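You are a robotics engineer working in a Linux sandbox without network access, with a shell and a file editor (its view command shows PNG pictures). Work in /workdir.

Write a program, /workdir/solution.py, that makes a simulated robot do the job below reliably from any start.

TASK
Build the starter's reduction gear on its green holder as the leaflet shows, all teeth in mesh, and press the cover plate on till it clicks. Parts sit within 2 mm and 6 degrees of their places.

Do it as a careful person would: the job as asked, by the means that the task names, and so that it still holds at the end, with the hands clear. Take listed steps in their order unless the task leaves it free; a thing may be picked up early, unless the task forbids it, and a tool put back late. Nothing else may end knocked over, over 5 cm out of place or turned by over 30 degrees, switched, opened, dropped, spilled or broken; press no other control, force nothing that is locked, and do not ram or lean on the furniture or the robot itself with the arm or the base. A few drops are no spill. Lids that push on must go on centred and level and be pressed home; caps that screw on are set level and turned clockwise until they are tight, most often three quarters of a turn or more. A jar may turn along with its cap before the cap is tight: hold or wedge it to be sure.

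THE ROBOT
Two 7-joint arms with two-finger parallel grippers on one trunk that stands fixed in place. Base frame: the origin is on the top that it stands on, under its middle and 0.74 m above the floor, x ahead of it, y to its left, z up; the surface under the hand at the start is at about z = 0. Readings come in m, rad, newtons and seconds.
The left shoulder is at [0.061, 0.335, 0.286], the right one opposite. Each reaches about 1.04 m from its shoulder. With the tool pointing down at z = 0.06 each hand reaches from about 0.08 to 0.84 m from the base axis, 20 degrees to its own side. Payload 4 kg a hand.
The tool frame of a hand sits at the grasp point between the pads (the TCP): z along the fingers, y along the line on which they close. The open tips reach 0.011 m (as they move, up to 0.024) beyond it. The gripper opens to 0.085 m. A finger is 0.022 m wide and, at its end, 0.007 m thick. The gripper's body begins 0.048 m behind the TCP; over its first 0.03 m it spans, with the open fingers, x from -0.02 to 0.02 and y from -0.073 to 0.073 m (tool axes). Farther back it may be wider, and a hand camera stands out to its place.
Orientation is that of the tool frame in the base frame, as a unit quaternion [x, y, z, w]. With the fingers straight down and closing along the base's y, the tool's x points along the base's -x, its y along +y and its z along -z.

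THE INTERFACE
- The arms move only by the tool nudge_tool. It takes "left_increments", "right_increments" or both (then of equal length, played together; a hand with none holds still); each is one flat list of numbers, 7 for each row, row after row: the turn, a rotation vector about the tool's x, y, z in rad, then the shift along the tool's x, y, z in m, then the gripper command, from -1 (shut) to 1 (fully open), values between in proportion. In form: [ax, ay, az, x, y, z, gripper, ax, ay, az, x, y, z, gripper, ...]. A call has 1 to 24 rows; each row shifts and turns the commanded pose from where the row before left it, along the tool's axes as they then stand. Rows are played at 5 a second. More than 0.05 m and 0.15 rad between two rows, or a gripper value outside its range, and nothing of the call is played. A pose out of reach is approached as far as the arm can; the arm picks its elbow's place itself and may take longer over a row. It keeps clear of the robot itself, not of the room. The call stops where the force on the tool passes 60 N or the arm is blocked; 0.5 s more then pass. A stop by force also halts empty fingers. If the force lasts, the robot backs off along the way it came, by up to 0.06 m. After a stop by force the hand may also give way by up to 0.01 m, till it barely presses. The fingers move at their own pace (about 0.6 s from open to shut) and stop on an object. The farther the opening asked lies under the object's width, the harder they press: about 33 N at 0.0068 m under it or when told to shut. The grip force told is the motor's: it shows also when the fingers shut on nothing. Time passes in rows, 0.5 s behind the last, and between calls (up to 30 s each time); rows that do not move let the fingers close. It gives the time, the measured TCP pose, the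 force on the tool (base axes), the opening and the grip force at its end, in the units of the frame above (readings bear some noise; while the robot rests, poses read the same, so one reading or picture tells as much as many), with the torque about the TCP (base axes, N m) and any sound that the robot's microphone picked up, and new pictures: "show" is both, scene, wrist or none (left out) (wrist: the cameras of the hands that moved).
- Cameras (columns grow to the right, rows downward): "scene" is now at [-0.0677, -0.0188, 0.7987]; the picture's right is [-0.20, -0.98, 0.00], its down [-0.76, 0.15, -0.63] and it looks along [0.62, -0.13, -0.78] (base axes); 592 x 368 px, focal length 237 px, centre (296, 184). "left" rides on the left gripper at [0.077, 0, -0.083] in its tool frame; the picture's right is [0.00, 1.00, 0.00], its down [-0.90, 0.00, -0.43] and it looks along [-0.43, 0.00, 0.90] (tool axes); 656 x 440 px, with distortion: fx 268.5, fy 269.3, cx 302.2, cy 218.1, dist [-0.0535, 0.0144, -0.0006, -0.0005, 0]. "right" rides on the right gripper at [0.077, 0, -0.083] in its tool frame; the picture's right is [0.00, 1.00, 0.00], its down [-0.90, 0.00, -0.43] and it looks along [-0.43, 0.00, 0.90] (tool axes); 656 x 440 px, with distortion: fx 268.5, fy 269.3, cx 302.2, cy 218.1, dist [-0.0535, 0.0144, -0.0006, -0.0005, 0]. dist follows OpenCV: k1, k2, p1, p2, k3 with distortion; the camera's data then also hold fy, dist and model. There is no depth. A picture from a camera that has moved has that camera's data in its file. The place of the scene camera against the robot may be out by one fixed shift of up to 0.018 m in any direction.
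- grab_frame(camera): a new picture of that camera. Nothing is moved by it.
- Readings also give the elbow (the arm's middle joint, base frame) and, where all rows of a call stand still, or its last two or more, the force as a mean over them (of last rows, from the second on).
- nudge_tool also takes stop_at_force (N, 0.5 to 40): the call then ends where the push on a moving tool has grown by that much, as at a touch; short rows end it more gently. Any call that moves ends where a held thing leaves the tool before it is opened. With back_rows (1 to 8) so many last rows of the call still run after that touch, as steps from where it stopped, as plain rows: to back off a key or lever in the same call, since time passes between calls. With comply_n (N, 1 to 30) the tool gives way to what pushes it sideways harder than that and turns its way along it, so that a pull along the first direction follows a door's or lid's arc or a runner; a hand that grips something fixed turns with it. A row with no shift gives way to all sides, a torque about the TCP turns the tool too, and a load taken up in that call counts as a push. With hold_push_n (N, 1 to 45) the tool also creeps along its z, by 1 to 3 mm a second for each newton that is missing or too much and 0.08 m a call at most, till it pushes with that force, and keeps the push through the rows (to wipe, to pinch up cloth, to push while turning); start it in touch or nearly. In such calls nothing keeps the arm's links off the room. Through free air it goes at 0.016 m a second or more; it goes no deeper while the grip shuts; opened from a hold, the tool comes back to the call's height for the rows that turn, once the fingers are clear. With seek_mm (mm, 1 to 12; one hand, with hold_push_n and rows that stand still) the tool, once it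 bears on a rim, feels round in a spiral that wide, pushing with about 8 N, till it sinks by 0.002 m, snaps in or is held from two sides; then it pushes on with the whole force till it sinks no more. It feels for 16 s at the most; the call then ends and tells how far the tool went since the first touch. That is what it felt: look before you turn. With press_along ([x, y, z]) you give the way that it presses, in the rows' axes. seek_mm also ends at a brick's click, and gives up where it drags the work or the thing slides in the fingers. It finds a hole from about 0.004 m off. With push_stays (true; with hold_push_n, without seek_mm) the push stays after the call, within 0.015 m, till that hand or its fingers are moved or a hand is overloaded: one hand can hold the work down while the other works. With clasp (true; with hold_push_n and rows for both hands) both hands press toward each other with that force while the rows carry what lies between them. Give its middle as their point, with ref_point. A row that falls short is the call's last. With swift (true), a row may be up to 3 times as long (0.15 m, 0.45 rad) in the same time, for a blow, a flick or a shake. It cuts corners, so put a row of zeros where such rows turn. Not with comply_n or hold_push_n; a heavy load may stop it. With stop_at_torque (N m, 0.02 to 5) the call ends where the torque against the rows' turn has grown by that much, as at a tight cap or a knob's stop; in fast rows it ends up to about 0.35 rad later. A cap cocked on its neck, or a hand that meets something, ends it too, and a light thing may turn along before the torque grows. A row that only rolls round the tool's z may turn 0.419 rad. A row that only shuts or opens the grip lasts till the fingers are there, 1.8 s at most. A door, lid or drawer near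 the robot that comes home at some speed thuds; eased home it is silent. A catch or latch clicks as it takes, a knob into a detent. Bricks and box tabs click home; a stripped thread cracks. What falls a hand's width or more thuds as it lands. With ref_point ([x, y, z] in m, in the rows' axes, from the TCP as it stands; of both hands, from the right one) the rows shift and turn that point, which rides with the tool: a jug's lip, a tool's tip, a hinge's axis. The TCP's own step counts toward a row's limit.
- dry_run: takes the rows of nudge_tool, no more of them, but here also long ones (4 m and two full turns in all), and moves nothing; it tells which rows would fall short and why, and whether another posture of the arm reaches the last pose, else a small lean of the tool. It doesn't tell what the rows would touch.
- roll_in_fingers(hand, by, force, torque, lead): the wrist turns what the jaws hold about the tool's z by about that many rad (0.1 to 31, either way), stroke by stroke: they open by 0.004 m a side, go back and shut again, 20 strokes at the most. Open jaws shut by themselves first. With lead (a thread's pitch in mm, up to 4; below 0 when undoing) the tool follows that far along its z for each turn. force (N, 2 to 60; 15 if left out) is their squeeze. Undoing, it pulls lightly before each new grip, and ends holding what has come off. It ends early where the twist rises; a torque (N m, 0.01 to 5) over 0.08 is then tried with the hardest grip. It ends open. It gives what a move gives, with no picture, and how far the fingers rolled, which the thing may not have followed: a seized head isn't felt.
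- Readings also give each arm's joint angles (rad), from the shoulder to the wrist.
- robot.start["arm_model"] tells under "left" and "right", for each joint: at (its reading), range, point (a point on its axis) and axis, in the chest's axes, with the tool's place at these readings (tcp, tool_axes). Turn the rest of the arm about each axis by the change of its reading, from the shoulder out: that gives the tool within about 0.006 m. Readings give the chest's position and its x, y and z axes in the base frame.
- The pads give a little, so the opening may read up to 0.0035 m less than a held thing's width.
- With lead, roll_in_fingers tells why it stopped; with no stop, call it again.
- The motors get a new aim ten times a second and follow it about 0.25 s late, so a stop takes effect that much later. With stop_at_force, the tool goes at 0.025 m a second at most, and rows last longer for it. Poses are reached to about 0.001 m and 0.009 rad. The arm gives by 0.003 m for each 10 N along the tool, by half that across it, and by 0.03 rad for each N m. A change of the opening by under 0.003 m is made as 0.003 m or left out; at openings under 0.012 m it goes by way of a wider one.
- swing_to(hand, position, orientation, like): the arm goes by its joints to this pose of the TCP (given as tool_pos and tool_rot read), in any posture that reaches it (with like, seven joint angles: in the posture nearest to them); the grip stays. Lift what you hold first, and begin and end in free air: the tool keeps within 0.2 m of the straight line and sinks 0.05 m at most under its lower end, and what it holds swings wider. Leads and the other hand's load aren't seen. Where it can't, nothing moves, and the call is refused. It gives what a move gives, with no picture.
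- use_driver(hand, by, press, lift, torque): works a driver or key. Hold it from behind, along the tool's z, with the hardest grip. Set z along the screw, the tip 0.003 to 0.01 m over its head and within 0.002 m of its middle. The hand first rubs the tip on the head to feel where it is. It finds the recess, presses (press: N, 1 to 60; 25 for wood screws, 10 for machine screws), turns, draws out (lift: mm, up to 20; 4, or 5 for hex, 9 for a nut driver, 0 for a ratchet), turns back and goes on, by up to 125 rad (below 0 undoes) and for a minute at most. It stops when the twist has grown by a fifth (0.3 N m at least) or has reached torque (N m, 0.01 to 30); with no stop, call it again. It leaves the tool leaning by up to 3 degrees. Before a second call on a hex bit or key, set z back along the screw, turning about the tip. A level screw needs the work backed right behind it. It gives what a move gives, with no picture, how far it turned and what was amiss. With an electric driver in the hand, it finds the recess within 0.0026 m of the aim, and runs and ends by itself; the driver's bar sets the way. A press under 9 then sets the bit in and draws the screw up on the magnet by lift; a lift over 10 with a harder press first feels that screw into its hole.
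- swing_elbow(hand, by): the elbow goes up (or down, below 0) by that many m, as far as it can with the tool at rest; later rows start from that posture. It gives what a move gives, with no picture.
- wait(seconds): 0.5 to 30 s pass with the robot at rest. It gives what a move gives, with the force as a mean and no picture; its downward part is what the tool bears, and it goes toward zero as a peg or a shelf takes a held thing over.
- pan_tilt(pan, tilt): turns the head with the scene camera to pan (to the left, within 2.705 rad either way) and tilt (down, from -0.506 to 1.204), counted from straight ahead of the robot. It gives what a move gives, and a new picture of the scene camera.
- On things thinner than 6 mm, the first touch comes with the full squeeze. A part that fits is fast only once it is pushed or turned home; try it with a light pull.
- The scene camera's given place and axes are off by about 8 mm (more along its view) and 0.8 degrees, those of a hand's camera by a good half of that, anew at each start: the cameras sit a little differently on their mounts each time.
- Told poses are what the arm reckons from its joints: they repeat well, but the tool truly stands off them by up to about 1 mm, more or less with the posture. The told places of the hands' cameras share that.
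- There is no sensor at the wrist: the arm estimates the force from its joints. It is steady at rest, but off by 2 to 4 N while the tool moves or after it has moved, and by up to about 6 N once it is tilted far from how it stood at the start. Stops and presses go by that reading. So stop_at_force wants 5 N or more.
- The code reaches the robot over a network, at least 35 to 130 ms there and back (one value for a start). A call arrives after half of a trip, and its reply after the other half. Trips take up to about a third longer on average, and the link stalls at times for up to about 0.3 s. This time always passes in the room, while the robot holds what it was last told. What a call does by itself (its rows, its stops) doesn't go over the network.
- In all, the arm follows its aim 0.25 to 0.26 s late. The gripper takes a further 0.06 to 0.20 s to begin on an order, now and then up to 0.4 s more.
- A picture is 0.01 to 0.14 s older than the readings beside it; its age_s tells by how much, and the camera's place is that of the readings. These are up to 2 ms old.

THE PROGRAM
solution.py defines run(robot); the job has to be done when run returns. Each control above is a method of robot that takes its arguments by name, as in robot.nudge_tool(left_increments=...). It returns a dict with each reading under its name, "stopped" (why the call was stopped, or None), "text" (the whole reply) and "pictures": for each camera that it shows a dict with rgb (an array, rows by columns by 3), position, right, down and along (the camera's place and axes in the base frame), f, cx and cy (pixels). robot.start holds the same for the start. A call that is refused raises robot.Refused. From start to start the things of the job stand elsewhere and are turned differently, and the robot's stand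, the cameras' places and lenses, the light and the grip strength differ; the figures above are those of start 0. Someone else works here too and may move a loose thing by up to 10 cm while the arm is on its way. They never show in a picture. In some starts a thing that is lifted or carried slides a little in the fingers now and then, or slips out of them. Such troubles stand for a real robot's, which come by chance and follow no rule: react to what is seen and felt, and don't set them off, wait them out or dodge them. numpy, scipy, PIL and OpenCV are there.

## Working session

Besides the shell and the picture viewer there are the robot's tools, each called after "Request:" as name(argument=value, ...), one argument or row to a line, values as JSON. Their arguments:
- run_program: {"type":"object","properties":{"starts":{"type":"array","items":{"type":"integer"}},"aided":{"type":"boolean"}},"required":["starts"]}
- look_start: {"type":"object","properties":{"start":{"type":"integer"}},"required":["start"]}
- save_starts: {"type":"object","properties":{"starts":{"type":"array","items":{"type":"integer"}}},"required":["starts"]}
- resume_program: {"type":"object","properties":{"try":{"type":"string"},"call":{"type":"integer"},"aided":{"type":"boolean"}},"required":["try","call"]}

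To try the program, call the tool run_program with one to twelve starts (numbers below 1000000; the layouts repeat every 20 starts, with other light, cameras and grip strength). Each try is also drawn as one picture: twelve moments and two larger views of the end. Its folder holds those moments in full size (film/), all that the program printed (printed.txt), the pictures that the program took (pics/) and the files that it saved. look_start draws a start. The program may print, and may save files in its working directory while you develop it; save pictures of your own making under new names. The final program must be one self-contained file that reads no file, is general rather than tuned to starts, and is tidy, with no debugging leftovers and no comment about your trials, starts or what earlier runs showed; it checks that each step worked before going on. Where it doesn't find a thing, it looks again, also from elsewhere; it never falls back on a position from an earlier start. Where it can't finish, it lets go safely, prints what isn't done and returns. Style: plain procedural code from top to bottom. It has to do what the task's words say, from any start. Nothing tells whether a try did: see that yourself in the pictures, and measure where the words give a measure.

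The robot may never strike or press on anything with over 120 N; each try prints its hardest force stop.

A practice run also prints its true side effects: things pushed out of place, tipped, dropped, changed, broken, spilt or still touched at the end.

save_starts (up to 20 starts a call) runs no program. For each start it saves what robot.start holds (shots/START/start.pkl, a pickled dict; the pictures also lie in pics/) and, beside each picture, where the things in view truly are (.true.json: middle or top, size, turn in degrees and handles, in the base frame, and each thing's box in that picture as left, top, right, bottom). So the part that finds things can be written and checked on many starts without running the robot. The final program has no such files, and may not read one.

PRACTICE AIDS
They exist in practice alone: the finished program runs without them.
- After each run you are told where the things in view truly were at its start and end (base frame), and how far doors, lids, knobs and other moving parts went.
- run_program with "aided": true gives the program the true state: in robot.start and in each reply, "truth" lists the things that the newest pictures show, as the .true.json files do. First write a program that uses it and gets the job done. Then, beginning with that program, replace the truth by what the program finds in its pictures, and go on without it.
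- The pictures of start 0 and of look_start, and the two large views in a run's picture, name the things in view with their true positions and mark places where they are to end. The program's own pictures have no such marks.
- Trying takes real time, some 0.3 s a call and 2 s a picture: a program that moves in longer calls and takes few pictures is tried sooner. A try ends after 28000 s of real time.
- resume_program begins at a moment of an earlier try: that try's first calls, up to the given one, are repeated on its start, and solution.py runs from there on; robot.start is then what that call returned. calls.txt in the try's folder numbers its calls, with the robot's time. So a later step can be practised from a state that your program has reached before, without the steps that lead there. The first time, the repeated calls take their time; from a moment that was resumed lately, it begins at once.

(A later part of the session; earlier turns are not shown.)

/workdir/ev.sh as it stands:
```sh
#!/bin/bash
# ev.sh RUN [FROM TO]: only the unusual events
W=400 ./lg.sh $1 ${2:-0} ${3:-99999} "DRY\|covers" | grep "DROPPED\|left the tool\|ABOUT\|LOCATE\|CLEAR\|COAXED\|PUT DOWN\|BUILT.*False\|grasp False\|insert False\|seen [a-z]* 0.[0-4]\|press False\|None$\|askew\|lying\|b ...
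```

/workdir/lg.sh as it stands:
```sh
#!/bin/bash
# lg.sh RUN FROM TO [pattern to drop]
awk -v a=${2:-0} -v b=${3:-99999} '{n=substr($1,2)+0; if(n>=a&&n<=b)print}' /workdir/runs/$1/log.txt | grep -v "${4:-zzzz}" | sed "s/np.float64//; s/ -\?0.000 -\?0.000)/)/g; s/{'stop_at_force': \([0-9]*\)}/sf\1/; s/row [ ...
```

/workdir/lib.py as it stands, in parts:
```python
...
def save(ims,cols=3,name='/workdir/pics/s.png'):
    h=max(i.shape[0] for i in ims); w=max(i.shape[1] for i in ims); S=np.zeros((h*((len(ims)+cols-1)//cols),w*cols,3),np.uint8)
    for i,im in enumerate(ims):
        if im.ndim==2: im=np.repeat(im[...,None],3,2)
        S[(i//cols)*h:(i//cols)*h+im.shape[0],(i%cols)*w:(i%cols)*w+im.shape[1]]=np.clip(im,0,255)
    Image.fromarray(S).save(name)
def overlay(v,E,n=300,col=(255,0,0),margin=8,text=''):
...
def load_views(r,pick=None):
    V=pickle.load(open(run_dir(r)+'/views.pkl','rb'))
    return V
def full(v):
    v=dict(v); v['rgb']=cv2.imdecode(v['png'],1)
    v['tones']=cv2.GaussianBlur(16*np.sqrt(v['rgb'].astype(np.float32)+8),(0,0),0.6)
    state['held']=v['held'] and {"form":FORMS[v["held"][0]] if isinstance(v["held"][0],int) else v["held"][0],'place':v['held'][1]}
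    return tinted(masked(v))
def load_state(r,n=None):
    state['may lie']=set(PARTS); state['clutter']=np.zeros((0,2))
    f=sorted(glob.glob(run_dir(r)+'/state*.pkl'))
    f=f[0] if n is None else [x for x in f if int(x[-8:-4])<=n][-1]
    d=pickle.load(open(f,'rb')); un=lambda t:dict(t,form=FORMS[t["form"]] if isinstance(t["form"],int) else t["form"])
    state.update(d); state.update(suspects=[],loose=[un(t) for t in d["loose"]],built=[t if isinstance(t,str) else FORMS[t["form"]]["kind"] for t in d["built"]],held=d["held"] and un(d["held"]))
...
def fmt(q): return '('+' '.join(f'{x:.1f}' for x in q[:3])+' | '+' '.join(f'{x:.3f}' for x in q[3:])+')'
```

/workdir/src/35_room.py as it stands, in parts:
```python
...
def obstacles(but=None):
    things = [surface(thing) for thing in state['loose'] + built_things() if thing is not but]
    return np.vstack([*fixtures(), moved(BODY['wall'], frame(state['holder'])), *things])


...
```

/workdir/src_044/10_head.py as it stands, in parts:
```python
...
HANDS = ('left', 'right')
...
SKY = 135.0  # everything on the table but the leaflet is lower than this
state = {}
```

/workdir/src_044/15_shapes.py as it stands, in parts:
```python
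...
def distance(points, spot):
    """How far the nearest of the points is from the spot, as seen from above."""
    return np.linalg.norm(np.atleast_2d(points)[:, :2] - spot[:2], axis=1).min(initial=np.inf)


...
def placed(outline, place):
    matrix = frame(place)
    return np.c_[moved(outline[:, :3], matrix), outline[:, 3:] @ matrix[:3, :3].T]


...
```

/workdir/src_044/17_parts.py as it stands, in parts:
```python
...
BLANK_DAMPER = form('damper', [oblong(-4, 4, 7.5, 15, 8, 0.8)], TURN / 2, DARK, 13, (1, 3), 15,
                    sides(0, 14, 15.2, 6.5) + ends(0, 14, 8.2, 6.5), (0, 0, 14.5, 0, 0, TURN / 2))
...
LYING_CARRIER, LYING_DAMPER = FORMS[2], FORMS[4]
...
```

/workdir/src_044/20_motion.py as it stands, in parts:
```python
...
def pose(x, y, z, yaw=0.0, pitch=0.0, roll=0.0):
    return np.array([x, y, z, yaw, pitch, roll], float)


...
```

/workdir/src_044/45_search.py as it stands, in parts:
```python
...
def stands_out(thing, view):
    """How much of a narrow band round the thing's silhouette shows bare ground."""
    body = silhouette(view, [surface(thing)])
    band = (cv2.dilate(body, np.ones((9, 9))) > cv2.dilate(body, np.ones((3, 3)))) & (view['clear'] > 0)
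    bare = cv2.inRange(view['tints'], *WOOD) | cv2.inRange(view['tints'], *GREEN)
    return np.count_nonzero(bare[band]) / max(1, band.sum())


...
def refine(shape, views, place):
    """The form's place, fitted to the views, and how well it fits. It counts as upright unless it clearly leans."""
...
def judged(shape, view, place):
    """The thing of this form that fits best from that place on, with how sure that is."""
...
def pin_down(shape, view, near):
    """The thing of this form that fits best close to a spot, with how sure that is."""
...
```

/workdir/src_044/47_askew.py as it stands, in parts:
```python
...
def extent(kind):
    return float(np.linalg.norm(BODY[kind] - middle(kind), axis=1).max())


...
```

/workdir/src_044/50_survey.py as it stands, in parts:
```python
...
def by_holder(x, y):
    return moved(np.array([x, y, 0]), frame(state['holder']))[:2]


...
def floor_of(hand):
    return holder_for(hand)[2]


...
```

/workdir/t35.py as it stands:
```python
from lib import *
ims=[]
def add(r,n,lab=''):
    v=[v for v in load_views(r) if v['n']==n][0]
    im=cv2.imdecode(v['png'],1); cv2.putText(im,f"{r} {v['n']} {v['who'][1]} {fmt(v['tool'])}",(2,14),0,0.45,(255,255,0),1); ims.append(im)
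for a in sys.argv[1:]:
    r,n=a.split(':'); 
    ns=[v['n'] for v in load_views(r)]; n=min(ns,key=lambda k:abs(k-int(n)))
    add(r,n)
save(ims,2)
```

View /workdir/pics/s.png

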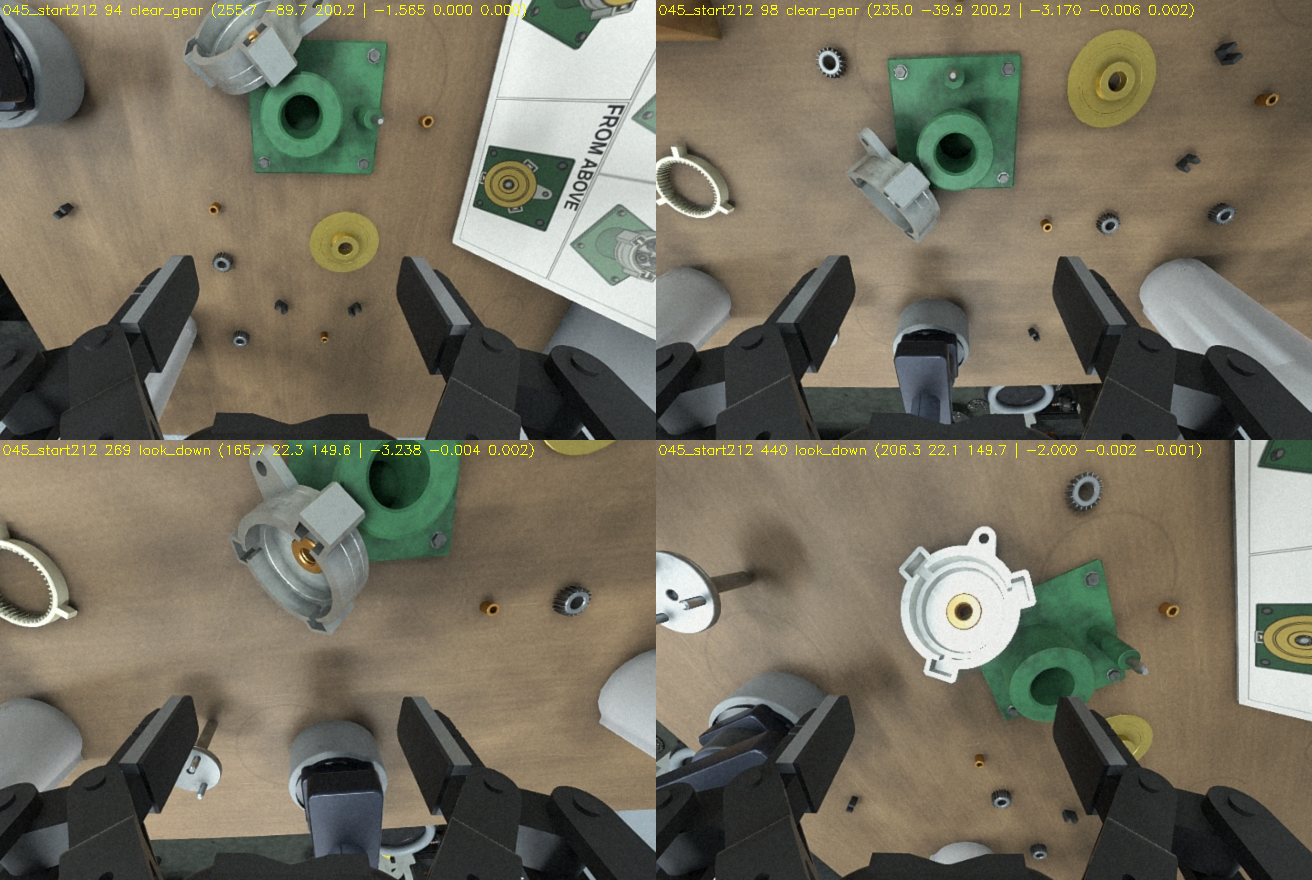

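```bash
cd /workdir && for s in 216 217 201; do echo "== $s"; W=150 ./ev.sh 045_start$s | head -60; done
```

```text
== 216
[72] DROPPED case seat (392 -51 168 | -1.865) w 0.0
[80] LOCATE case 0.06 [388 46.16 74.49] tilt 80 TRUE []
[80] CLEAR False
[85] ABOUT (392 -51 168 | -1.865) suspects (370,94)0.92
[91] LOCATE case 0.59 [367.53 91.49 23.45] tilt 180 TRUE [([0.375, 0.091, 0.022], 180)]
[92] choose case-askew (right, (358 84 57 | -2.508 1.011 -0.006), 1, (32.0), np.float64(45.4), deep 6.8)
[109] PUT DOWN [169.69 170.07 53 ]
[128] ABOUT (169 170 53 | ) case(135,167)0.95 suspects 
[139] grasp False w 19 None
[268] DROPPED damper seat (379 -76 143 | -2.599) w 0.0
[278] LOCATE damper 0.14 [340.69 -13. 81.76] tilt 96 TRUE [([0.296, -0.088, 0.004], 90), ([0.314, -0.041, 0.085], 0)]
[278] CLEAR False
[289] ABOUT (379 -76 143 | -2.599) damper(257,400)0.64 damper(499,-27)0.82 damper-lying(296,-87)0.70 suspects 
[323] choose damper-lying (left, (287 -89 27 | 3.416 0.600 0.000), 2, 14.2, 26.2, deep 2.6)
[325] revisit damper-lying (295 -87 -0 | 1.845) -> None
[331] ABOUT (295 -87 -0 | 1.845) damper(257,400)0.64 damper-blank(296,-89)0.55 suspects 
[338] choose damper-blank (right, (298 -98 29 | -4.476 -0.800 0.000), 2, 15.2, 27.2, deep 6.5)
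[341] revisit damper-blank (296 -89 -0 | 1.807) -> (damper-lying, (296 -87 -0 | 1.815), (0.8))
[346] choose damper-lying (left, (287 -90 27 | 3.386 0.600 0.000), 2, 14.2, 26.2, deep 2.6)
[350] revisit damper-lying (296 -87 -0 | 1.815) -> None
[356] ABOUT (296 -87 -0 | 1.815) damper(257,400)0.64 damper-blank(328,121)0.57 suspects (296,-90)0.59
[356] choose damper-blank None
[358] revisit damper-blank (327 121 -0 | 1.506) -> None
[364] ABOUT (327 121 -0 | 1.506) damper(257,400)0.64 damper-blank(325,138)0.46 suspects (370,194)0.67 (296,-90)0.59
[364] choose damper-blank None
[366] revisit damper-blank (324 138 -0 | 3.013) -> None
[372] ABOUT (324 138 -0 | 3.013) damper(257,400)0.64 suspects (296,-90)0.59 (370,188)0.53 (445,391)0.40
[378] LOCATE damper 0.50 [296.34 -89.99 7.18] tilt 94 TRUE [([0.296, -0.088, 0.004], 90), ([0.314, -0.041, 0.085], 0), ([0.379, -0.077, 0.085], 0)]
[379] choose damper-askew (left, (287 -89 34 | 3.405 0.060 0.113), 1, (8.2), np.float64(17.8), deep 4.9)
[386] grasp False w 18 None
[397] LOCATE damper 0.26 [352.47 163.45 88.92] tilt 152 TRUE []
[407] LOCATE damper 0.36 [426.99 398.78 22 ] tilt 127 TRUE []
[455] STOCK False
[455] ring(223,11)0.80 sun(351,162)0.74 cover(394,-167)0.81 bush(181,-95)0.92 bush(477,-371)0.98 bush(260,-149)0.81 planet(458,105)0.96 planet(502,49)
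[456] choose damper-lying (right, (288 -90 27 | -2.899), 2, 14.2, 19.2, deep 5.0)
[458] revisit damper-lying (295 -89 -0 | 1.813) -> (damper-lying, (295 -88 -0 | 1.823), (0.72))
[459] choose damper-lying (right, (289 -89 27 | -2.890), 2, 14.2, 19.2, deep 5.0)
[465] grasp False w 19 None
[468] revisit damper-lying (295 -88 -0 | 1.823) -> None
[479] ABOUT (295 -88 -0 | 1.823) suspects (298,-88)0.45
[489] LOCATE damper 0.56 [295 -90.48 4.98] tilt 101 TRUE [([0.296, -0.088, 0.004], 90), ([0.314, -0.041, 0.085], 0), ([0.379, -0.077, 0.085], 0)]
[490] choose damper-askew (left, (287 -91 31 | 3.367 0.062 0.022), 1, (8.2), np.float64(17.5), deep 5.7)
[497] grasp False w 18 None
[570] STOCK True
[579] LOCATE damper 0.52 [342 623.83 5 ] tilt 87 TRUE []
[586] LOCATE damper 0.47 [443.51 537.85 7.53] tilt 95 TRUE []
[587] choose damper-askew (left, (447 543 32 | 3.652 -0.440 0.133), 1, (8.2), np.float64(17.7), deep 5.7)
[593] grasp False w 18 None
[599] LOCATE damper 0.62 [445.81 615.64 5.35] tilt 79 TRUE []
[600] choose damper-askew (left, (437 616 31 | 3.332 0.437 0.081), 1, (8.2), np.float64(18.2), deep 5.9)
[606] grasp False w 18 None
[680] STOCK True
[689] LOCATE damper 0.55 [459.89 547 8.11] tilt 82 TRUE []
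[696] LOCATE damper 0.57 [445.58 615.91 4.13] tilt 75 TRUE []
[697] choose damper-askew (left, (433 615 28 | 3.324 0.838 0.070), 1, (8.2), np.float64(16.6), deep 6.0)
[703] grasp False w 16 None
[716] LOCATE damper 0.66 [459.58 533.63 5.78] tilt 66 TRUE []
[717] choose damper-askew (left, (455 534 34 | 3.371 0.439 0.052), 1, (8.2), np.float64(18.1), deep 5.6)
[724] grasp False w 18 None
[724] BUILT damper False real 2964
== 217
[51] case(291,191)0.84 carrier-lying(287,117)0.52 carrier(523,-157)0.48 ring(194,48)0.82 sun(426,263)0.60 sun(369,431)0.57 cover(156,-195)0.92 bush(34
[89] choose carrier-lying (right, (277 127 37 | -0.797 -0.600 0.000), 0, 51.6, 63.6, deep 8.0)
[91] revisit carrier-lying (287 116 -1 | 2.344) -> (carrier-lying, (284 120 -1 | 2.363), (0.75))
[92] choose carrier-lying (right, (274 130 37 | -0.779 -0.600 0.000), 0, 51.6, 63.6, deep 8.0)
[102] DROPPED carrier seat (365 2 180 | -0.704 0.649 -0.004) w 43.9
[110] LOCATE carrier 0.04 [358.82 10.28 97.61] tilt 146 TRUE []
[110] CLEAR False
[115] ABOUT (365 2 180 | -0.704 0.649 -0.004) carrier(523,-157)0.48 carrier-lying(418,215)0.63 suspects 
[115] choose carrier-lying None
[117] revisit carrier-lying (417 215 -1 | 3.120) -> (carrier-lying, (417 214 -1 | 3.097), (0.76))
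[117] choose carrier-lying None
[123] LOCATE carrier 0.51 [428.19 213.66 15.99] tilt 71 TRUE [([0.428, 0.214, 0.018], 71)]
[124] choose carrier-askew (right, (428 200 31 | -0.274 0.044 0.655), 1, (11.7), np.float64(21.2), deep 6.7)
[141] PUT DOWN [202.11 222.84 59 ]
[147] ABOUT (202 222 59 | ) carrier(523,-157)0.48 carrier-lying(198,228)0.60 suspects 
[152] choose carrier-lying (right, (196 239 37 | -1.413), 2, 51.6, 63.6, deep 8.0)
[154] revisit carrier-lying (198 228 -1 | 1.728) -> (carrier-lying, (197 228 -1 | 1.744), (0.71))
[159] choose carrier-lying (right, (195 238 37 | -1.397), 2, 51.6, 63.6, deep 8.0)
[175] PUT DOWN None
[182] choose carrier-lying (right, (202 230 37 | -1.571), 2, 51.6, 63.6, deep 8.0)
[184] revisit carrier-lying (202 219 -0 | 1.571) -> (carrier-lying, (202 219 -0 | 1.568), (0.71))
[191] choose carrier-lying (right, (202 230 37 | -1.574), 2, 51.6, 63.6, deep 8.0)
[207] PUT DOWN None
[214] choose carrier-lying (right, (202 230 37 | -1.571), 2, 51.6, 63.6, deep 8.0)
[216] revisit carrier-lying (202 219 -0 | 1.571) -> (carrier-lying, (202 220 -1 | 1.560), (0.73))
[223] choose carrier-lying (right, (202 230 37 | -1.581), 2, 51.6, 63.6, deep 8.0)
[239] PUT DOWN None
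[246] choose carrier-lying (right, (202 230 37 | -1.571), 2, 51.6, 63.6, deep 8.0)
[248] revisit carrier-lying (202 219 -0 | 1.571) -> (carrier-lying, (201 219 -1 | 1.572), (0.7))
[255] choose carrier-lying (right, (201 230 37 | -1.569), 2, 51.6, 63.6, deep 8.0)
[271] PUT DOWN None
[278] choose carrier-lying (right, (202 230 37 | -1.571), 2, 51.6, 63.6, deep 8.0)
[280] revisit carrier-lying (202 219 -0 | 1.571) -> (carrier-lying, (202 219 -1 | 1.565), (0.72))
[287] choose carrier-lying (right, (202 230 37 | -1.576), 2, 51.6, 63.6, deep 8.0)
[303] PUT DOWN None
[310] choose carrier-lying (right, (202 230 37 | -1.571), 2, 51.6, 63.6, deep 8.0)
[312] revisit carrier-lying (202 219 -0 | 1.571) -> (carrier-lying, (202 220 -1 | 1.570), (0.7))
[319] choose carrier-lying (right, (202 231 37 | -1.571), 2, 51.6, 63.6, deep 8.0)
[335] PUT DOWN None
[342] choose carrier-lying (right, (202 230 37 | -1.571), 2, 51.6, 63.6, deep 8.0)
[344] revisit carrier-lying (202 219 -0 | 1.571) -> (carrier-lying, (202 220 -1 | 1.568), (0.71))
[351] choose carrier-lying (right, (202 230 37 | -1.574), 2, 51.6, 63.6, deep 8.0)
[367] PUT DOWN None
[374] choose carrier-lying (right, (202 230 37 | -1.571), 2, 51.6, 63.6, deep 8.0)
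[376] revisit carrier-lying (202 219 -0 | 1.571) -> (carrier-lying, (202 219 -1 | 1.577), (0.72))
[383] choose carrier-lying (right, (202 230 37 | -1.564), 2, 51.6, 63.6, deep 8.0)
[399] PUT DOWN None
[406] choose carrier-lying (right, (202 230 37 | -1.571), 2, 51.6, 63.6, deep 8.0)
[408] revisit carrier-lying (202 219 -0 | 1.571) -> (carrier-lying, (202 219 -1 | 1.575), (0.76))
[415] choose carrier-lying (right, (202 230 37 | -1.567), 2, 51.6, 63.6, deep 8.0)
[431] PUT DOWN None
[438] choose carrier-lying (right, (202 230 37 | -1.571), 2, 51.6, 63.6, deep 8.0)
[440] revisit carrier-lying (202 219 -0 | 1.571) -> (carrier-lying, (202 220 -1 | 1.576), (0.74))
[447] choose carrier-lying (right, (202 231 37 | -1.566), 2, 51.6, 63.6, deep 8.0)
[463] PUT DOWN None
[470] choose carrier-lying (right, (202 230 37 | -1.571), 2, 51.6, 63.6, deep 8.0)
[472] revisit carrier-lying (202 219 -0 | 1.571) -> (carrier-lying, (201 219 -1 | 1.562), (0.72))
[479] choose carrier-lying (right, (201 230 37 | -1.580), 2, 51.6, 63.6, deep 8.0)
[495] PUT DOWN None
[502] choose carrier-lying (right, (202 230 37 | -1.571), 2, 51.6, 63.6, deep 8.0)
== 201
[71] play move r (175 226 131 | -2.915) w 0 SLIP
[77] ABOUT (175 226 131 | -2.915) case(184,191)0.95 suspects 
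[91] DROPPED case seat (326 -52 168 | -0.656) w 0.0
[99] LOCATE case 0.13 [328.52 64.19 20.52] tilt 128 TRUE []
[99] CLEAR False
[104] ABOUT (326 -52 168 | -0.656) suspects (347,78)0.85
[110] LOCATE case 0.47 [342.39 55.06 45.06] tilt 91 TRUE [([0.348, 0.055, 0.044], 90)]
[114] choose case-askew (left, (340 32 62 | 1.703 -0.209 -0.209), 1, (32.0), np.float64(45.1), deep 8.5)
[124] grasp False w 45 None
[168] STOCK False
[174] LOCATE case 0.46 [341.48 60.03 42.46] tilt 90 TRUE [([0.347, 0.06, 0.044], 90)]
[179] choose case-askew (left, (342 36 59 | 1.616 -0.304 0.006), 1, (32.0), np.float64(45.5), deep 9.5)
[186] grasp False w 45 None
[247] STOCK True
[254] LOCATE case 0.51 [340.91 59.27 41.41] tilt 88 TRUE [([0.348, 0.06, 0.044], 90)]
[255] choose case-askew (right, (342 34 60 | -1.547 0.230 -0.052), 1, (32.0), np.float64(44.5), deep 6.0)
[271] PUT DOWN [166.93 173.34 35.65]
[279] ABOUT (166 173 35 | ) case(192,152)0.96 suspects (477,573)0.31
[312] revisit carrier (212 -3 0 | 0.463) -> None
[317] ABOUT (212 -3 0 | 0.463) carrier-lying(140,-59)0.70 carrier-lying(391,-7)0.55 suspects 
[321] choose carrier-lying (left, (141 -52 37 | 1.383 -0.600 0.000), 2, 51.6, 63.6, deep 8.0)
[325] revisit carrier-lying (139 -58 -0 | 1.383) -> (carrier-lying, (139 -58 -1 | 1.378), (0.77))
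[326] choose carrier-lying (left, (140 -52 37 | 1.378 -0.600 0.000), 2, 51.6, 63.6, deep 8.0)
[342] PUT DOWN None
[346] choose carrier-lying (right, (202 80 37 | -1.571 -0.600 0.000), 0, 51.6, 63.6, deep 8.0)
[350] revisit carrier-lying (202 65 -1 | 1.571) -> (carrier-lying, (199 64 -0 | 1.610), (0.73))
[351] choose carrier-lying (right, (199 79 37 | -1.532 -0.600 -0.000), 0, 51.6, 63.6, deep 8.0)
[361] DROPPED carrier seat (343 -37 178 | -1.407 0.524 0.004) w 44.1
[370] LOCATE carrier 0.02 [369.34 -93.76 28.87] tilt 61 TRUE []
[370] CLEAR False
[375] ABOUT (343 -37 178 | -1.407 0.524 0.004) carrier-lying(409,-8)0.56 suspects 
[375] choose carrier-lying None
[377] revisit carrier-lying (408 -8 5 | 0.028) -> None
[383] ABOUT (408 -8 5 | 0.028) suspects 
[426] STOCK False
[426] carrier-lying(43,57)0.56 ring(325,268)0.89 sun(460,160)0.72 cover(409,-370)0.84 bush(455,-231)0.98 bush(290,-289)0.89 bush(308,93)0.74 planet(31
[426] choose carrier-lying None
[428] revisit carrier-lying (43 57 -1 | 0.084) -> (carrier-lying, (41 56 -1 | 0.235), (0.67))
[428] choose carrier-lying None
[439] LOCATE carrier 0.45 [32.99 54.14 36.43] tilt 136 TRUE [([0.033, 0.054, 0.037], 137)]
[440] choose carrier-askew (right, (33 60 55 | -2.985 -0.938 0.442), 1, (11.7), np.float64(24.8), deep 9.8)
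[448] grasp False w 24 None
[510] STOCK True
[510] carrier-lying(62,58)0.58 ring(325,267)0.90 sun(460,161)0.75 cover(409,-370)0.86 bush(455,-231)0.99 bush(308,93)0.89 bush(290,-290)0.86 planet(31
[510] choose carrier-lying None
[512] revisit carrier-lying (61 58 -1 | 5.726) -> (carrier-lying, (39 56 -1 | 0.255), (0.56))
[512] choose carrier-lying None
[522] LOCATE carrier 0.45 [32.97 54 36.19] tilt 136 TRUE [([0.033, 0.054, 0.037], 137)]
[523] choose carrier-askew (right, (35 62 57 | -2.983 -0.928 0.452), 1, (11.7), np.float64(25.6), deep 6.3)
[531] grasp False w 25 None
[540] LOCATE carrier 0.24 [468.62 581 26.06] tilt 162 TRUE []
[546] LOCATE carrier 0.16 [356.35 621.32 -6.37] tilt 172 TRUE []
[607] STOCK True
[607] carrier-lying(43,57)0.58 ring(325,268)0.89 sun(461,160)0.69 cover(409,-370)0.85 bush(455,-231)0.98 bush(308,93)0.89 bush(289,-290)0.88 planet(31
[607] choose carrier-lying None
[610] revisit carrier-lying (43 57 -1 | 0.082) -> None
[614] ABOUT (43 57 -1 | 0.082) carrier-lying(43,57)0.63 suspects 
[614] choose carrier-lying None
[616] revisit carrier-lying (42 56 -0 | 0.323) -> None
[620] ABOUT (42 56 -0 | 0.323) suspects (50,59)0.34
```

```bash
cd /workdir && for s in 205; do echo "== $s"; W=150 ./ev.sh 045_start$s | head -80; done
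```

```text
== 205
[140] DROPPED damper seat (263 9 142 | -1.562) w 0.0
[148] LOCATE damper 0.60 [294.52 -14.08 82.51] tilt 8 TRUE [([0.296, -0.014, 0.084], 4)]
[148] choose damper-askew None
[158] COAXED
[164] LOCATE damper 0.63 [297.15 -14 83.97] tilt 9 TRUE [([0.298, -0.015, 0.084], 4)]
[164] choose damper-askew None
[174] COAXED
[181] LOCATE damper 0.64 [298.03 -15 82.59] tilt 6 TRUE [([0.299, -0.015, 0.084], 5)]
[181] choose damper-askew None
[191] COAXED
[197] LOCATE damper 0.72 [300.41 -14.01 84.37] tilt 5 TRUE [([0.301, -0.014, 0.084], 2)]
[197] choose damper-askew None
[206] COAXED
[212] LOCATE damper 0.68 [300.39 -13.18 84 ] tilt 5 TRUE [([0.301, -0.014, 0.084], 0)]
[213] choose damper-askew (right, (301 -11 113 | -2.156 0.337 0.023), 1, (16.2), np.float64(19.6), deep 4.2)
[223] play move r (245 125 146 | -2.298 0.386 0.010) w 8 SLIP
[227] PUT DOWN [244.92 125.16 114.82]
[232] ABOUT (244 125 114 | ) damper(214,444)0.63 damper(328,-130)0.97 damper(225,-115)0.79 damper-lying(265,171)0.77 suspects 
[238] LOCATE damper 0.29 [286.98 34 80 ] tilt 118 TRUE []
[238] CLEAR False
[243] ABOUT (263 9 142 | -1.562) damper(214,444)0.63 damper(328,-130)0.97 damper(225,-115)0.79 damper-lying(264,171)0.85 damper(422,181)0.72 suspects 
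[274] choose damper-lying (right, (264 170 26 | -1.043), 2, 14.2, 26.2, deep 5.0)
[276] revisit damper-lying (264 170 -1 | 3.669) -> (damper-lying, (264 170 -1 | 3.648), (0.78))
[277] choose damper-lying (right, (264 170 26 | -1.064), 2, 14.2, 26.2, deep 5.0)
[293] PUT DOWN None
[303] choose damper-lying (right, (116 184 26 | -3.142), 2, 16.2, 28.2, deep 5.0)
[307] revisit damper-lying (116 184 -1 | 3.142) -> (damper-lying, (116 185 -1 | 3.140), (0.86))
[308] choose damper-lying (right, (102 185 25 | -3.143 0.800 0.000), 1, 16.2, 28.2, deep 2.0)
[324] PUT DOWN None
[373] DROPPED damper seat (328 46 144 | 2.618) w 0.0
[385] LOCATE damper 0.16 [298.07 38.53 94.23] tilt 132 TRUE [([0.329, -0.027, 0.085], 0), ([0.264, 0.01, 0.085], 0)]
[385] CLEAR False
[392] ABOUT (328 46 144 | 2.618) damper(214,444)0.63 damper-lying(218,-15)0.79 damper(421,182)0.75 suspects (448,249)0.52 (473,229)0.50
[393] choose damper-lying (right, (218 -15 26 | -2.806), 2, 14.2, 26.2, deep 5.0)
[395] revisit damper-lying (218 -15 -1 | 1.906) -> (damper-lying, (218 -15 -1 | 1.916), (0.72))
[396] choose damper-lying (right, (218 -15 26 | -2.796), 2, 14.2, 26.2, deep 5.0)
[401] grasp False w 26 None
[403] revisit damper-lying (218 -15 -1 | 1.916) -> (damper-lying, (218 -15 -1 | 1.908), (0.65))
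[404] choose damper-lying (right, (218 -15 26 | -2.805), 2, 14.2, 26.2, deep 5.0)
[420] PUT DOWN None
[429] choose damper-lying (right, (116 184 26 | -3.142), 2, 16.2, 28.2, deep 5.0)
[432] revisit damper-lying (116 184 -1 | 3.142) -> (damper-lying, (116 183 -1 | 3.139), (0.85))
[433] choose damper-lying (right, (102 184 25 | -3.144 0.800 0.000), 1, 16.2, 28.2, deep 2.0)
[449] PUT DOWN None
[758] STOCK False
[772] DROPPED sun seat (306 9 159 | 1.948) w 3.2
[785] LOCATE sun 0.13 [332.09 51.34 86.65] tilt 19 TRUE [([0.341, 0.058, 0.016], 96)]
[785] CLEAR False
[790] ABOUT (306 9 159 | 1.948) suspects 
[852] STOCK True
[862] LOCATE sun 0.53 [339.31 58.55 12.69] tilt 97 TRUE [([0.341, 0.058, 0.016], 96)]
[862] choose sun-askew None
[872] COAXED
[877] ABOUT (338 62 7 | ) suspects (299,675)0.56 (334,62)0.54 (411,590)0.48
[887] LOCATE sun 0.44 [292.89 670.12 -7.84] tilt 15 TRUE []
[897] LOCATE sun 0.44 [332.74 49.82 13.53] tilt 96 TRUE [([0.334, 0.049, 0.016], 96)]
[897] choose sun-askew None
[907] COAXED
[915] ABOUT (333 62 7 | ) suspects (411,590)0.48
[924] LOCATE sun 0.43 [398 588.61 7.58] tilt 8 TRUE []
[925] choose sun-askew (left, (396 591 44 | 4.696 -0.094 0.063), 1, (11.7), np.float64(21.2), deep 5.5)
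[932] grasp False w 21 None
[995] STOCK True
[1003] LOCATE sun 0.33 [327.46 57 19.14] tilt 12 TRUE [([0.334, 0.047, 0.016], 96)]
[1004] choose sun-askew (right, (320 76 51 | -1.460 -0.461 0.124), 1, (11.7), np.float64(19.4), deep 3.1)
[1011] grasp False w 19 None
[1020] LOCATE sun 0.41 [400.17 587.55 8.93] tilt 12 TRUE []
[1021] choose sun-askew (left, (396 589 45 | 5.044 -0.160 0.081), 1, (11.7), np.float64(20.7), deep 5.5)
[1029] grasp False w 20 None
[1035] LOCATE sun 0.46 [432.07 626.51 -2.82] tilt 37 TRUE []
[1035] BUILT sun False real 3706
```

```bash
cd /workdir && W=210 ./lg.sh 045_start217 175 192 ; echo; W=210 ./lg.sh 045_start216 378 388; W=210 ./lg.sh 045_start216 456 466;  W=210 ./lg.sh 045_start216 489 498; echo;  W=210 ./lg.sh 045_start201 110 125;  W=210 ./lg.sh 045_start201 439 449; python t35.py 045_start216:325 045_start216:384 045_start216:463 045_start201:434 045_start201:446 045_start205:858
```

```text
[175] PUT DOWN None
[176] DRY right hand would fall short: row 2 (row 2: the arm would meet the other arm; short by 0.0 m and 0.07 rad; another posture of the arm reaches the last pose)
[177] DRY right hand would fall short: row 5 (row 5: the arm would meet the other arm; short by 0.013 m and 0.0 rad; another posture of the arm reaches the last pose)
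[178] DRY right hand would fall short: row 3 (row 3: the arm would meet the other arm; short by 0.007 m and 0.035 rad; another posture of the arm reaches the last pose)
[179] DRY right hand would fall short: row 4, 5 (row 4: the arm would meet the other arm; short by 0.0 m and 0.401 rad; another posture of the arm reaches the last pose)
[180] DRY right hand would fall short: row 7, 8 (row 7: the arm would meet the other arm; short by 0.014 m and 0.0 rad; another posture of the arm reaches the last pose)
[181] DRY right hand would fall short: row 5, 6 (row 5: the arm would meet the other arm; short by 0.006 m and 0.279 rad; another posture of the arm reaches the last pose)
[182] choose carrier-lying (right, (202.1 230.4 37.5 | -1.571), 2, 51.6, 63.6, deep 8.0)
[184] revisit carrier-lying (202.1 219.6 -0.9 | 1.571) -> (carrier-lying, (202.7 219.6 -0.9 | 1.568), (0.71))
[185] DRY right hand would fall short: row 2 (row 2: the arm would meet the other arm; short by 0.008 m and 0.035 rad; another posture of the arm reaches the last pose)
[186] DRY right hand would fall short: row 5 (row 5: the arm would meet the other arm; short by 0.013 m and 0.0 rad; another posture of the arm reaches the last pose)
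[187] DRY right hand would fall short: row 3 (row 3: the arm would meet the other arm; short by 0.008 m and 0.017 rad; another posture of the arm reaches the last pose)
[188] DRY right hand would fall short: row 4, 5 (row 4: the arm would meet the other arm; short by 0.006 m and 0.279 rad; another posture of the arm reaches the last pose)
[189] DRY right hand would fall short: row 7, 8 (row 7: the arm would meet the other arm; short by 0.014 m and 0.0 rad; another posture of the arm reaches the last pose)
[190] DRY right hand would fall short: row 5, 6 (row 5: the arm would meet the other arm; short by 0.007 m and 0.209 rad; another posture of the arm reaches the last pose)
[191] choose carrier-lying (right, (202.8 230.4 37.5 | -1.574), 2, 51.6, 63.6, deep 8.0)

[378] LOCATE damper 0.50 [296.34 -89.99   7.18] tilt 94 TRUE [([0.296, -0.088, 0.004], 90), ([0.314, -0.041, 0.085], 0), ([0.379, -0.077, 0.085], 0)]
[379] choose damper-askew (left, (287.7 -89.1 34.1 | 3.405 0.060 0.113), 1, (8.2), np.float64(17.8), deep 4.9)
[382] play move l (287.4 -86.3 52.8 | 3.402 0.057 0.108) e (0.2 0.7 -0.1 | -0.003 -0.004 -0.005) F [1.1, 0.2, 1.0] w 17.7 sf12  
[383] play move l (287.4 -89.1 34.0 | 3.402 0.058 0.111) e (-0.3 -0.0 -0.1 | -0.003 -0.002 -0.003) F [-0.3, 0.7, 1.1] w 17.7 sf9  
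[386] grasp False w 18.0 None
[456] choose damper-lying (right, (288.6 -90.6 27.1 | -2.899), 2, 14.2, 19.2, deep 5.0)
[458] revisit damper-lying (295.4 -89.0 -0.4 | 1.813) -> (damper-lying, (295.9 -88.0 -0.2 | 1.823), (0.72))
[459] choose damper-lying (right, (289.1 -89.7 27.3 | -2.890), 2, 14.2, 19.2, deep 5.0)
[463] play move r (288.8 -90.0 46.3 | -2.891) e (-0.3 -0.3 0.0 | -0.001) F [0.4, 0.4, -0.4] w 19.6 sf12  
[463] refine 1 (-0.2 -1.0 -0.0 | 0.050) 0.09
[465] grasp False w 19.6 None
[489] LOCATE damper 0.56 [295.7  -90.48   4.98] tilt 101 TRUE [([0.296, -0.088, 0.004], 90), ([0.314, -0.041, 0.085], 0), ([0.379, -0.077, 0.085], 0)]
[490] choose damper-askew (left, (287.7 -91.7 31.7 | 3.367 0.062 0.022), 1, (8.2), np.float64(17.5), deep 5.7)
[493] play move l (287.6 -90.9 51.2 | 3.367 0.064 0.023) e (-0.0 0.4 -0.1 | 0.000 0.002 0.001) F [0.4, 0.0, 0.8] w 17.2 sf12  
[494] play move l (287.8 -92.0 32.3 | 3.367 0.064 0.023) e (0.1 -0.3 0.6 | 0.000 0.002 0.001) F [1.0, -0.1, 1.2] w 17.2 sf9  
[497] grasp False w 18.0 None

[110] LOCATE case 0.47 [342.39  55.06  45.06] tilt 91 TRUE [([0.348, 0.055, 0.044], 90)]
[114] choose case-askew (left, (340.7 32.7 62.8 | 1.703 -0.209 -0.209), 1, (32.0), np.float64(45.1), deep 8.5)
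[119] play move l (338.3 31.3 88.7 | 1.702 -0.207 -0.218) e (2.2 -0.9 3.8 | -0.001 0.002 -0.009) F [0.7, -0.2, 8.1] w 46.5 sf12  
[120] play move l (337.7 30.8 88.5 | 1.703 -0.210 -0.221) e (1.6 -1.4 3.6 | -0.000 -0.001 -0.012) F [3.0, -0.1, 13.8] w 47.1 sf12  
[121] play move l (337.9 30.8 88.3 | 1.708 -0.207 -0.216) e (1.8 -1.4 3.4 | 0.005 0.002 -0.006) F [3.9, -0.5, 21.5] w 48.0 sf12  
[123] play move l (333.6 34.7 124.3 | 1.703 -0.210 -0.185) e (-4.3 3.9 -10.7 | -0.005 -0.003 0.030) F [-1.9, -2.0, -0.2] w 45.3 {}  
[124] grasp False w 45.3 None
[439] LOCATE carrier 0.45 [32.99 54.14 36.43] tilt 136 TRUE [([0.033, 0.054, 0.037], 137)]
[440] choose carrier-askew (right, (33.4 60.2 55.7 | -2.985 -0.938 0.442), 1, (11.7), np.float64(24.8), deep 9.8)
[443] play move r (30.4 65.6 78.6 | -2.976 -0.939 0.439) e (-0.0 0.2 -0.1 | 0.008 -0.001 -0.002) F [0.3, -0.7, 2.0] w 24.3 sf12  
[444] play move r (32.6 63.5 68.6 | -2.989 -0.939 0.441) e (-0.8 3.3 12.9 | -0.004 -0.000 -0.001) F [0.2, -1.2, 2.4] w 24.3 sf9  
[445] play move r (31.2 63.9 68.7 | -2.979 -0.938 0.440) e (-2.2 3.7 13.0 | 0.006 0.000 -0.001) F [0.5, -1.1, 1.5] w 24.3 sf9  
[446] play move r (31.7 62.0 67.7 | -2.989 -0.939 0.441) e (-1.7 1.8 12.0 | -0.004 -0.000 -0.001) F [0.2, -0.7, 1.3] w 24.3 sf9  
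[448] grasp False w 24.3 None
```

View /workdir/pics/s.png

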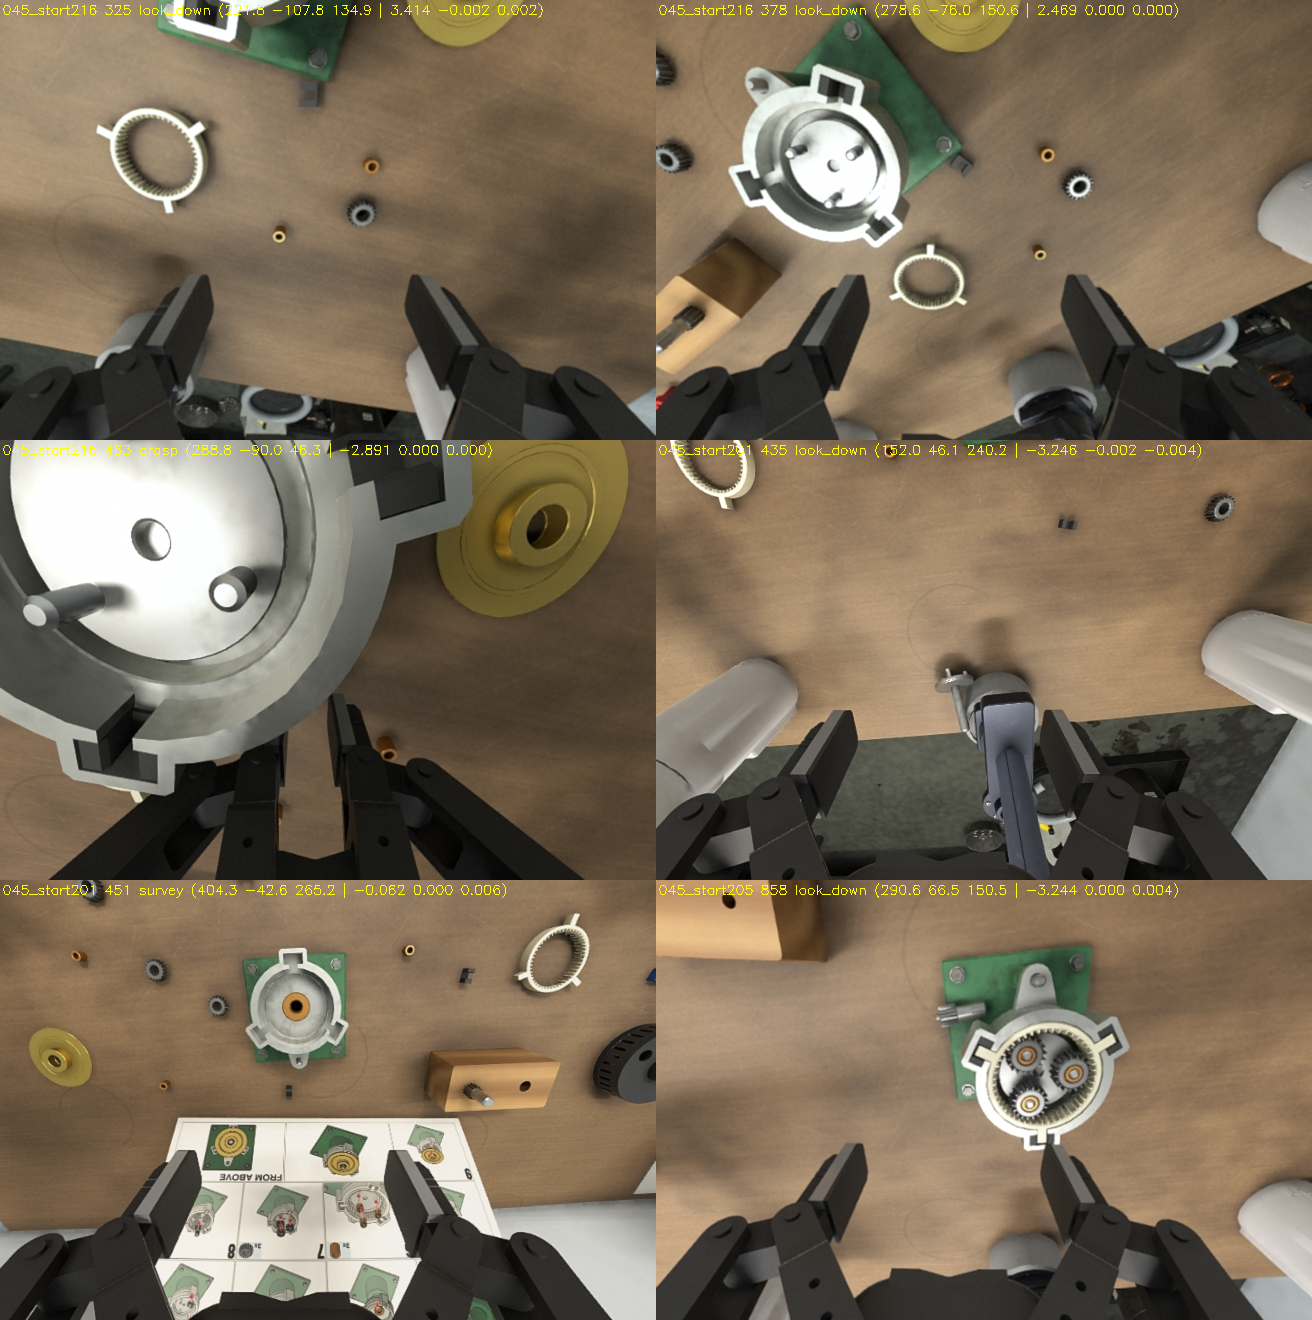

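```bash
cd /workdir && W=210 ./lg.sh 045_start205 862 873 DRY; cat > t53.py <<'E'
from lib import *
import lib
class Mock:
    Refused=RuntimeError
    def dry_run(s,**k): return {'text':'every row is in reach'}
for run,n in [('045_start212',120)]+[(r,0) for r in sorted(glob.glob('runs/043_*'))]:
    run=run.split('/')[-1]
    load_state(run,n or None); state['robot']=Mock(); state['trail']={h:[] for h in HANDS}
    state['loose']=[t for t in state['loose'] if t['form']['kind']!='case']
    points=obstacles()
    out=[]
    for X,Y in ((range(-190,101,35),range(-280,281,35)),(range(-225,101,25),range(-400,401,25))):
        spots=[by_holder(x,y) for x in X for y in Y]
        gaps=np.array([distance(points[points[:,2]<SKY],xy) for xy in spots])
        out.append([(gaps>g).sum() for g in (70,80,93,110)])
    print(run,'size %.0f'%extent('case'),np.array(out).tolist(),len(state['loose']))
E
python t53.py
```

```text
[862] LOCATE sun 0.53 [339.31  58.55  12.69] tilt 97 TRUE [([0.341, 0.058, 0.016], 96)]
[862] choose sun-askew None
[865] play move r (342.9 74.5 86.7 | -2.177 0.000 -0.004) e (0.6 0.0 0.3 | -0.004 0.000 -0.004) F [0.4, -1.6, -0.5] w 0.0 sf12  
[866] play move r (343.1 74.5 50.9 | -2.177 0.000 -0.004) e (0.8 0.0 0.5 | -0.004 0.000 -0.004) F [-0.1, 0.0, -0.2] w 0.0 sf9  
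[867] play move r (343.6 75.1 47.6 | -2.177 0.004 -0.003) e (1.3 0.6 3.2 | -0.004 0.004 -0.003) F [-0.2, -0.3, 6.2] w 0.0 sf6  
[868] play move r (342.3 74.2 47.8 | -2.168 -0.005 0.004) e (-0.0 -0.3 3.4 | 0.005 -0.005 0.004) F [0.3, -1.1, 0.5] w 0.0 sf6  TOUCH
[869] play bear_down r (358.7 66.2 34.6 | -2.170 -0.005 0.002) e (-0.2 -1.1 -13.2 | -0.002 -0.001 -0.003) F [0.9, 0.1, -0.5] w 0.0 {hold_push_n: 7, stop_at_force: 14}  
[872] COAXED
045_start212 size 65 [[12, 7, 0, 0], [41, 21, 8, 1]] 14
043_start67 size 65 [[5, 2, 0, 0], [86, 63, 48, 29]] 14
043_start69 size 65 [[29, 18, 13, 2], [128, 102, 74, 38]] 13
043_start70 size 65 [[22, 7, 4, 0], [89, 54, 28, 7]] 14
043_start71 size 65 [[20, 16, 4, 2], [61, 38, 15, 5]] 14
043_start72 size 65 [[12, 7, 0, 0], [41, 20, 6, 1]] 14
043_start76 size 65 [[24, 17, 9, 5], [121, 81, 52, 26]] 14
043_start78 size 65 [[35, 24, 15, 8], [124, 94, 56, 33]] 13
043_start79 size 65 [[38, 30, 21, 13], [129, 105, 72, 39]] 14
043_start82 size 65 [[24, 18, 13, 8], [99, 82, 59, 40]] 15
043_start83 size 65 [[34, 24, 16, 9], [133, 97, 74, 42]] 15
043_start92 size 65 [[12, 7, 0, 0], [40, 21, 7, 1]] 14
043_start98 size 65 [[35, 24, 14, 8], [115, 82, 42, 21]] 14
```

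```bash
cd /workdir && cat > t54.py <<'E'
from lib import *
load_state('045_start216',330)
V={v['n']:v for v in load_views('045_start216')}
ims=[]
for n in (325,341,350,458,468):
    v=full(V[n]); near=np.array([296,-88,0.])
    for shape in (LYING_DAMPER,BLANK_DAMPER):
        t=pin_down(shape,v,near); p,s=refine(shape,[v],t['place'])
        print(n,v['camera'],fmt(t['place']),'sure %.2f fit %.2f out %.2f'%(t['sure'],s,stands_out(t,v)))
        if shape is LYING_DAMPER: ims.append(overlay(v,placed(shape['outline'],t['place']),260,margin=14,text=str(n)))
    t=judged(LYING_DAMPER,v,pose(296,-88,floor_of(v['camera']),1.82)); print('   judged',fmt(t['place']),'%.2f'%t['sure'])
    ims.append(overlay(v,placed(shape['outline'],t['place']),260,col=None,margin=14,text=str(n)))
save(ims[0::2]+ims[1::2],5)
E
python t54.py
```

```text
325 left (295.1 -87.9 -0.4 | 1.823 0.000 0.000) sure 0.50 fit 0.58 out 0.86
325 left (302.1 -85.2 -0.4 | 3.190 0.000 0.000) sure 0.40 fit 0.45 out 0.87
   judged (295.1 -87.9 -0.4 | 1.822 0.000 0.000) 0.50
341 right (296.1 -87.9 -0.6 | 1.814 0.000 0.000) sure 0.80 fit 0.83 out 0.96
341 right (302.7 -87.3 -0.6 | 0.035 0.000 0.000) sure 0.51 fit 0.54 out 0.93
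   judged (296.1 -87.9 -0.6 | 1.815 0.000 0.000) 0.80
350 left (295.4 -89.1 -0.4 | 1.806 0.000 0.000) sure 0.59 fit 0.57 out 0.94
350 left (295.9 -90.0 -0.4 | 1.817 0.000 0.000) sure 0.41 fit 0.61 out 0.66
   judged (295.1 -87.8 -0.4 | 1.809 0.000 0.000) 0.53
458 right (295.9 -88.0 -0.6 | 1.823 0.000 0.000) sure 0.71 fit 0.79 out 0.90
458 right (296.5 -88.9 -0.6 | 1.814 0.000 0.000) sure 0.42 fit 0.60 out 0.70
   judged (295.9 -88.0 -0.6 | 1.824 0.000 0.000) 0.71
468 right (295.9 -88.2 -0.6 | 1.832 0.000 0.000) sure 0.56 fit 0.59 out 0.90
468 right (296.6 -89.2 -0.6 | 1.809 0.000 0.000) sure 0.38 fit 0.53 out 0.71
   judged (295.8 -88.1 -0.6 | 1.852 0.000 0.000) 0.54
```

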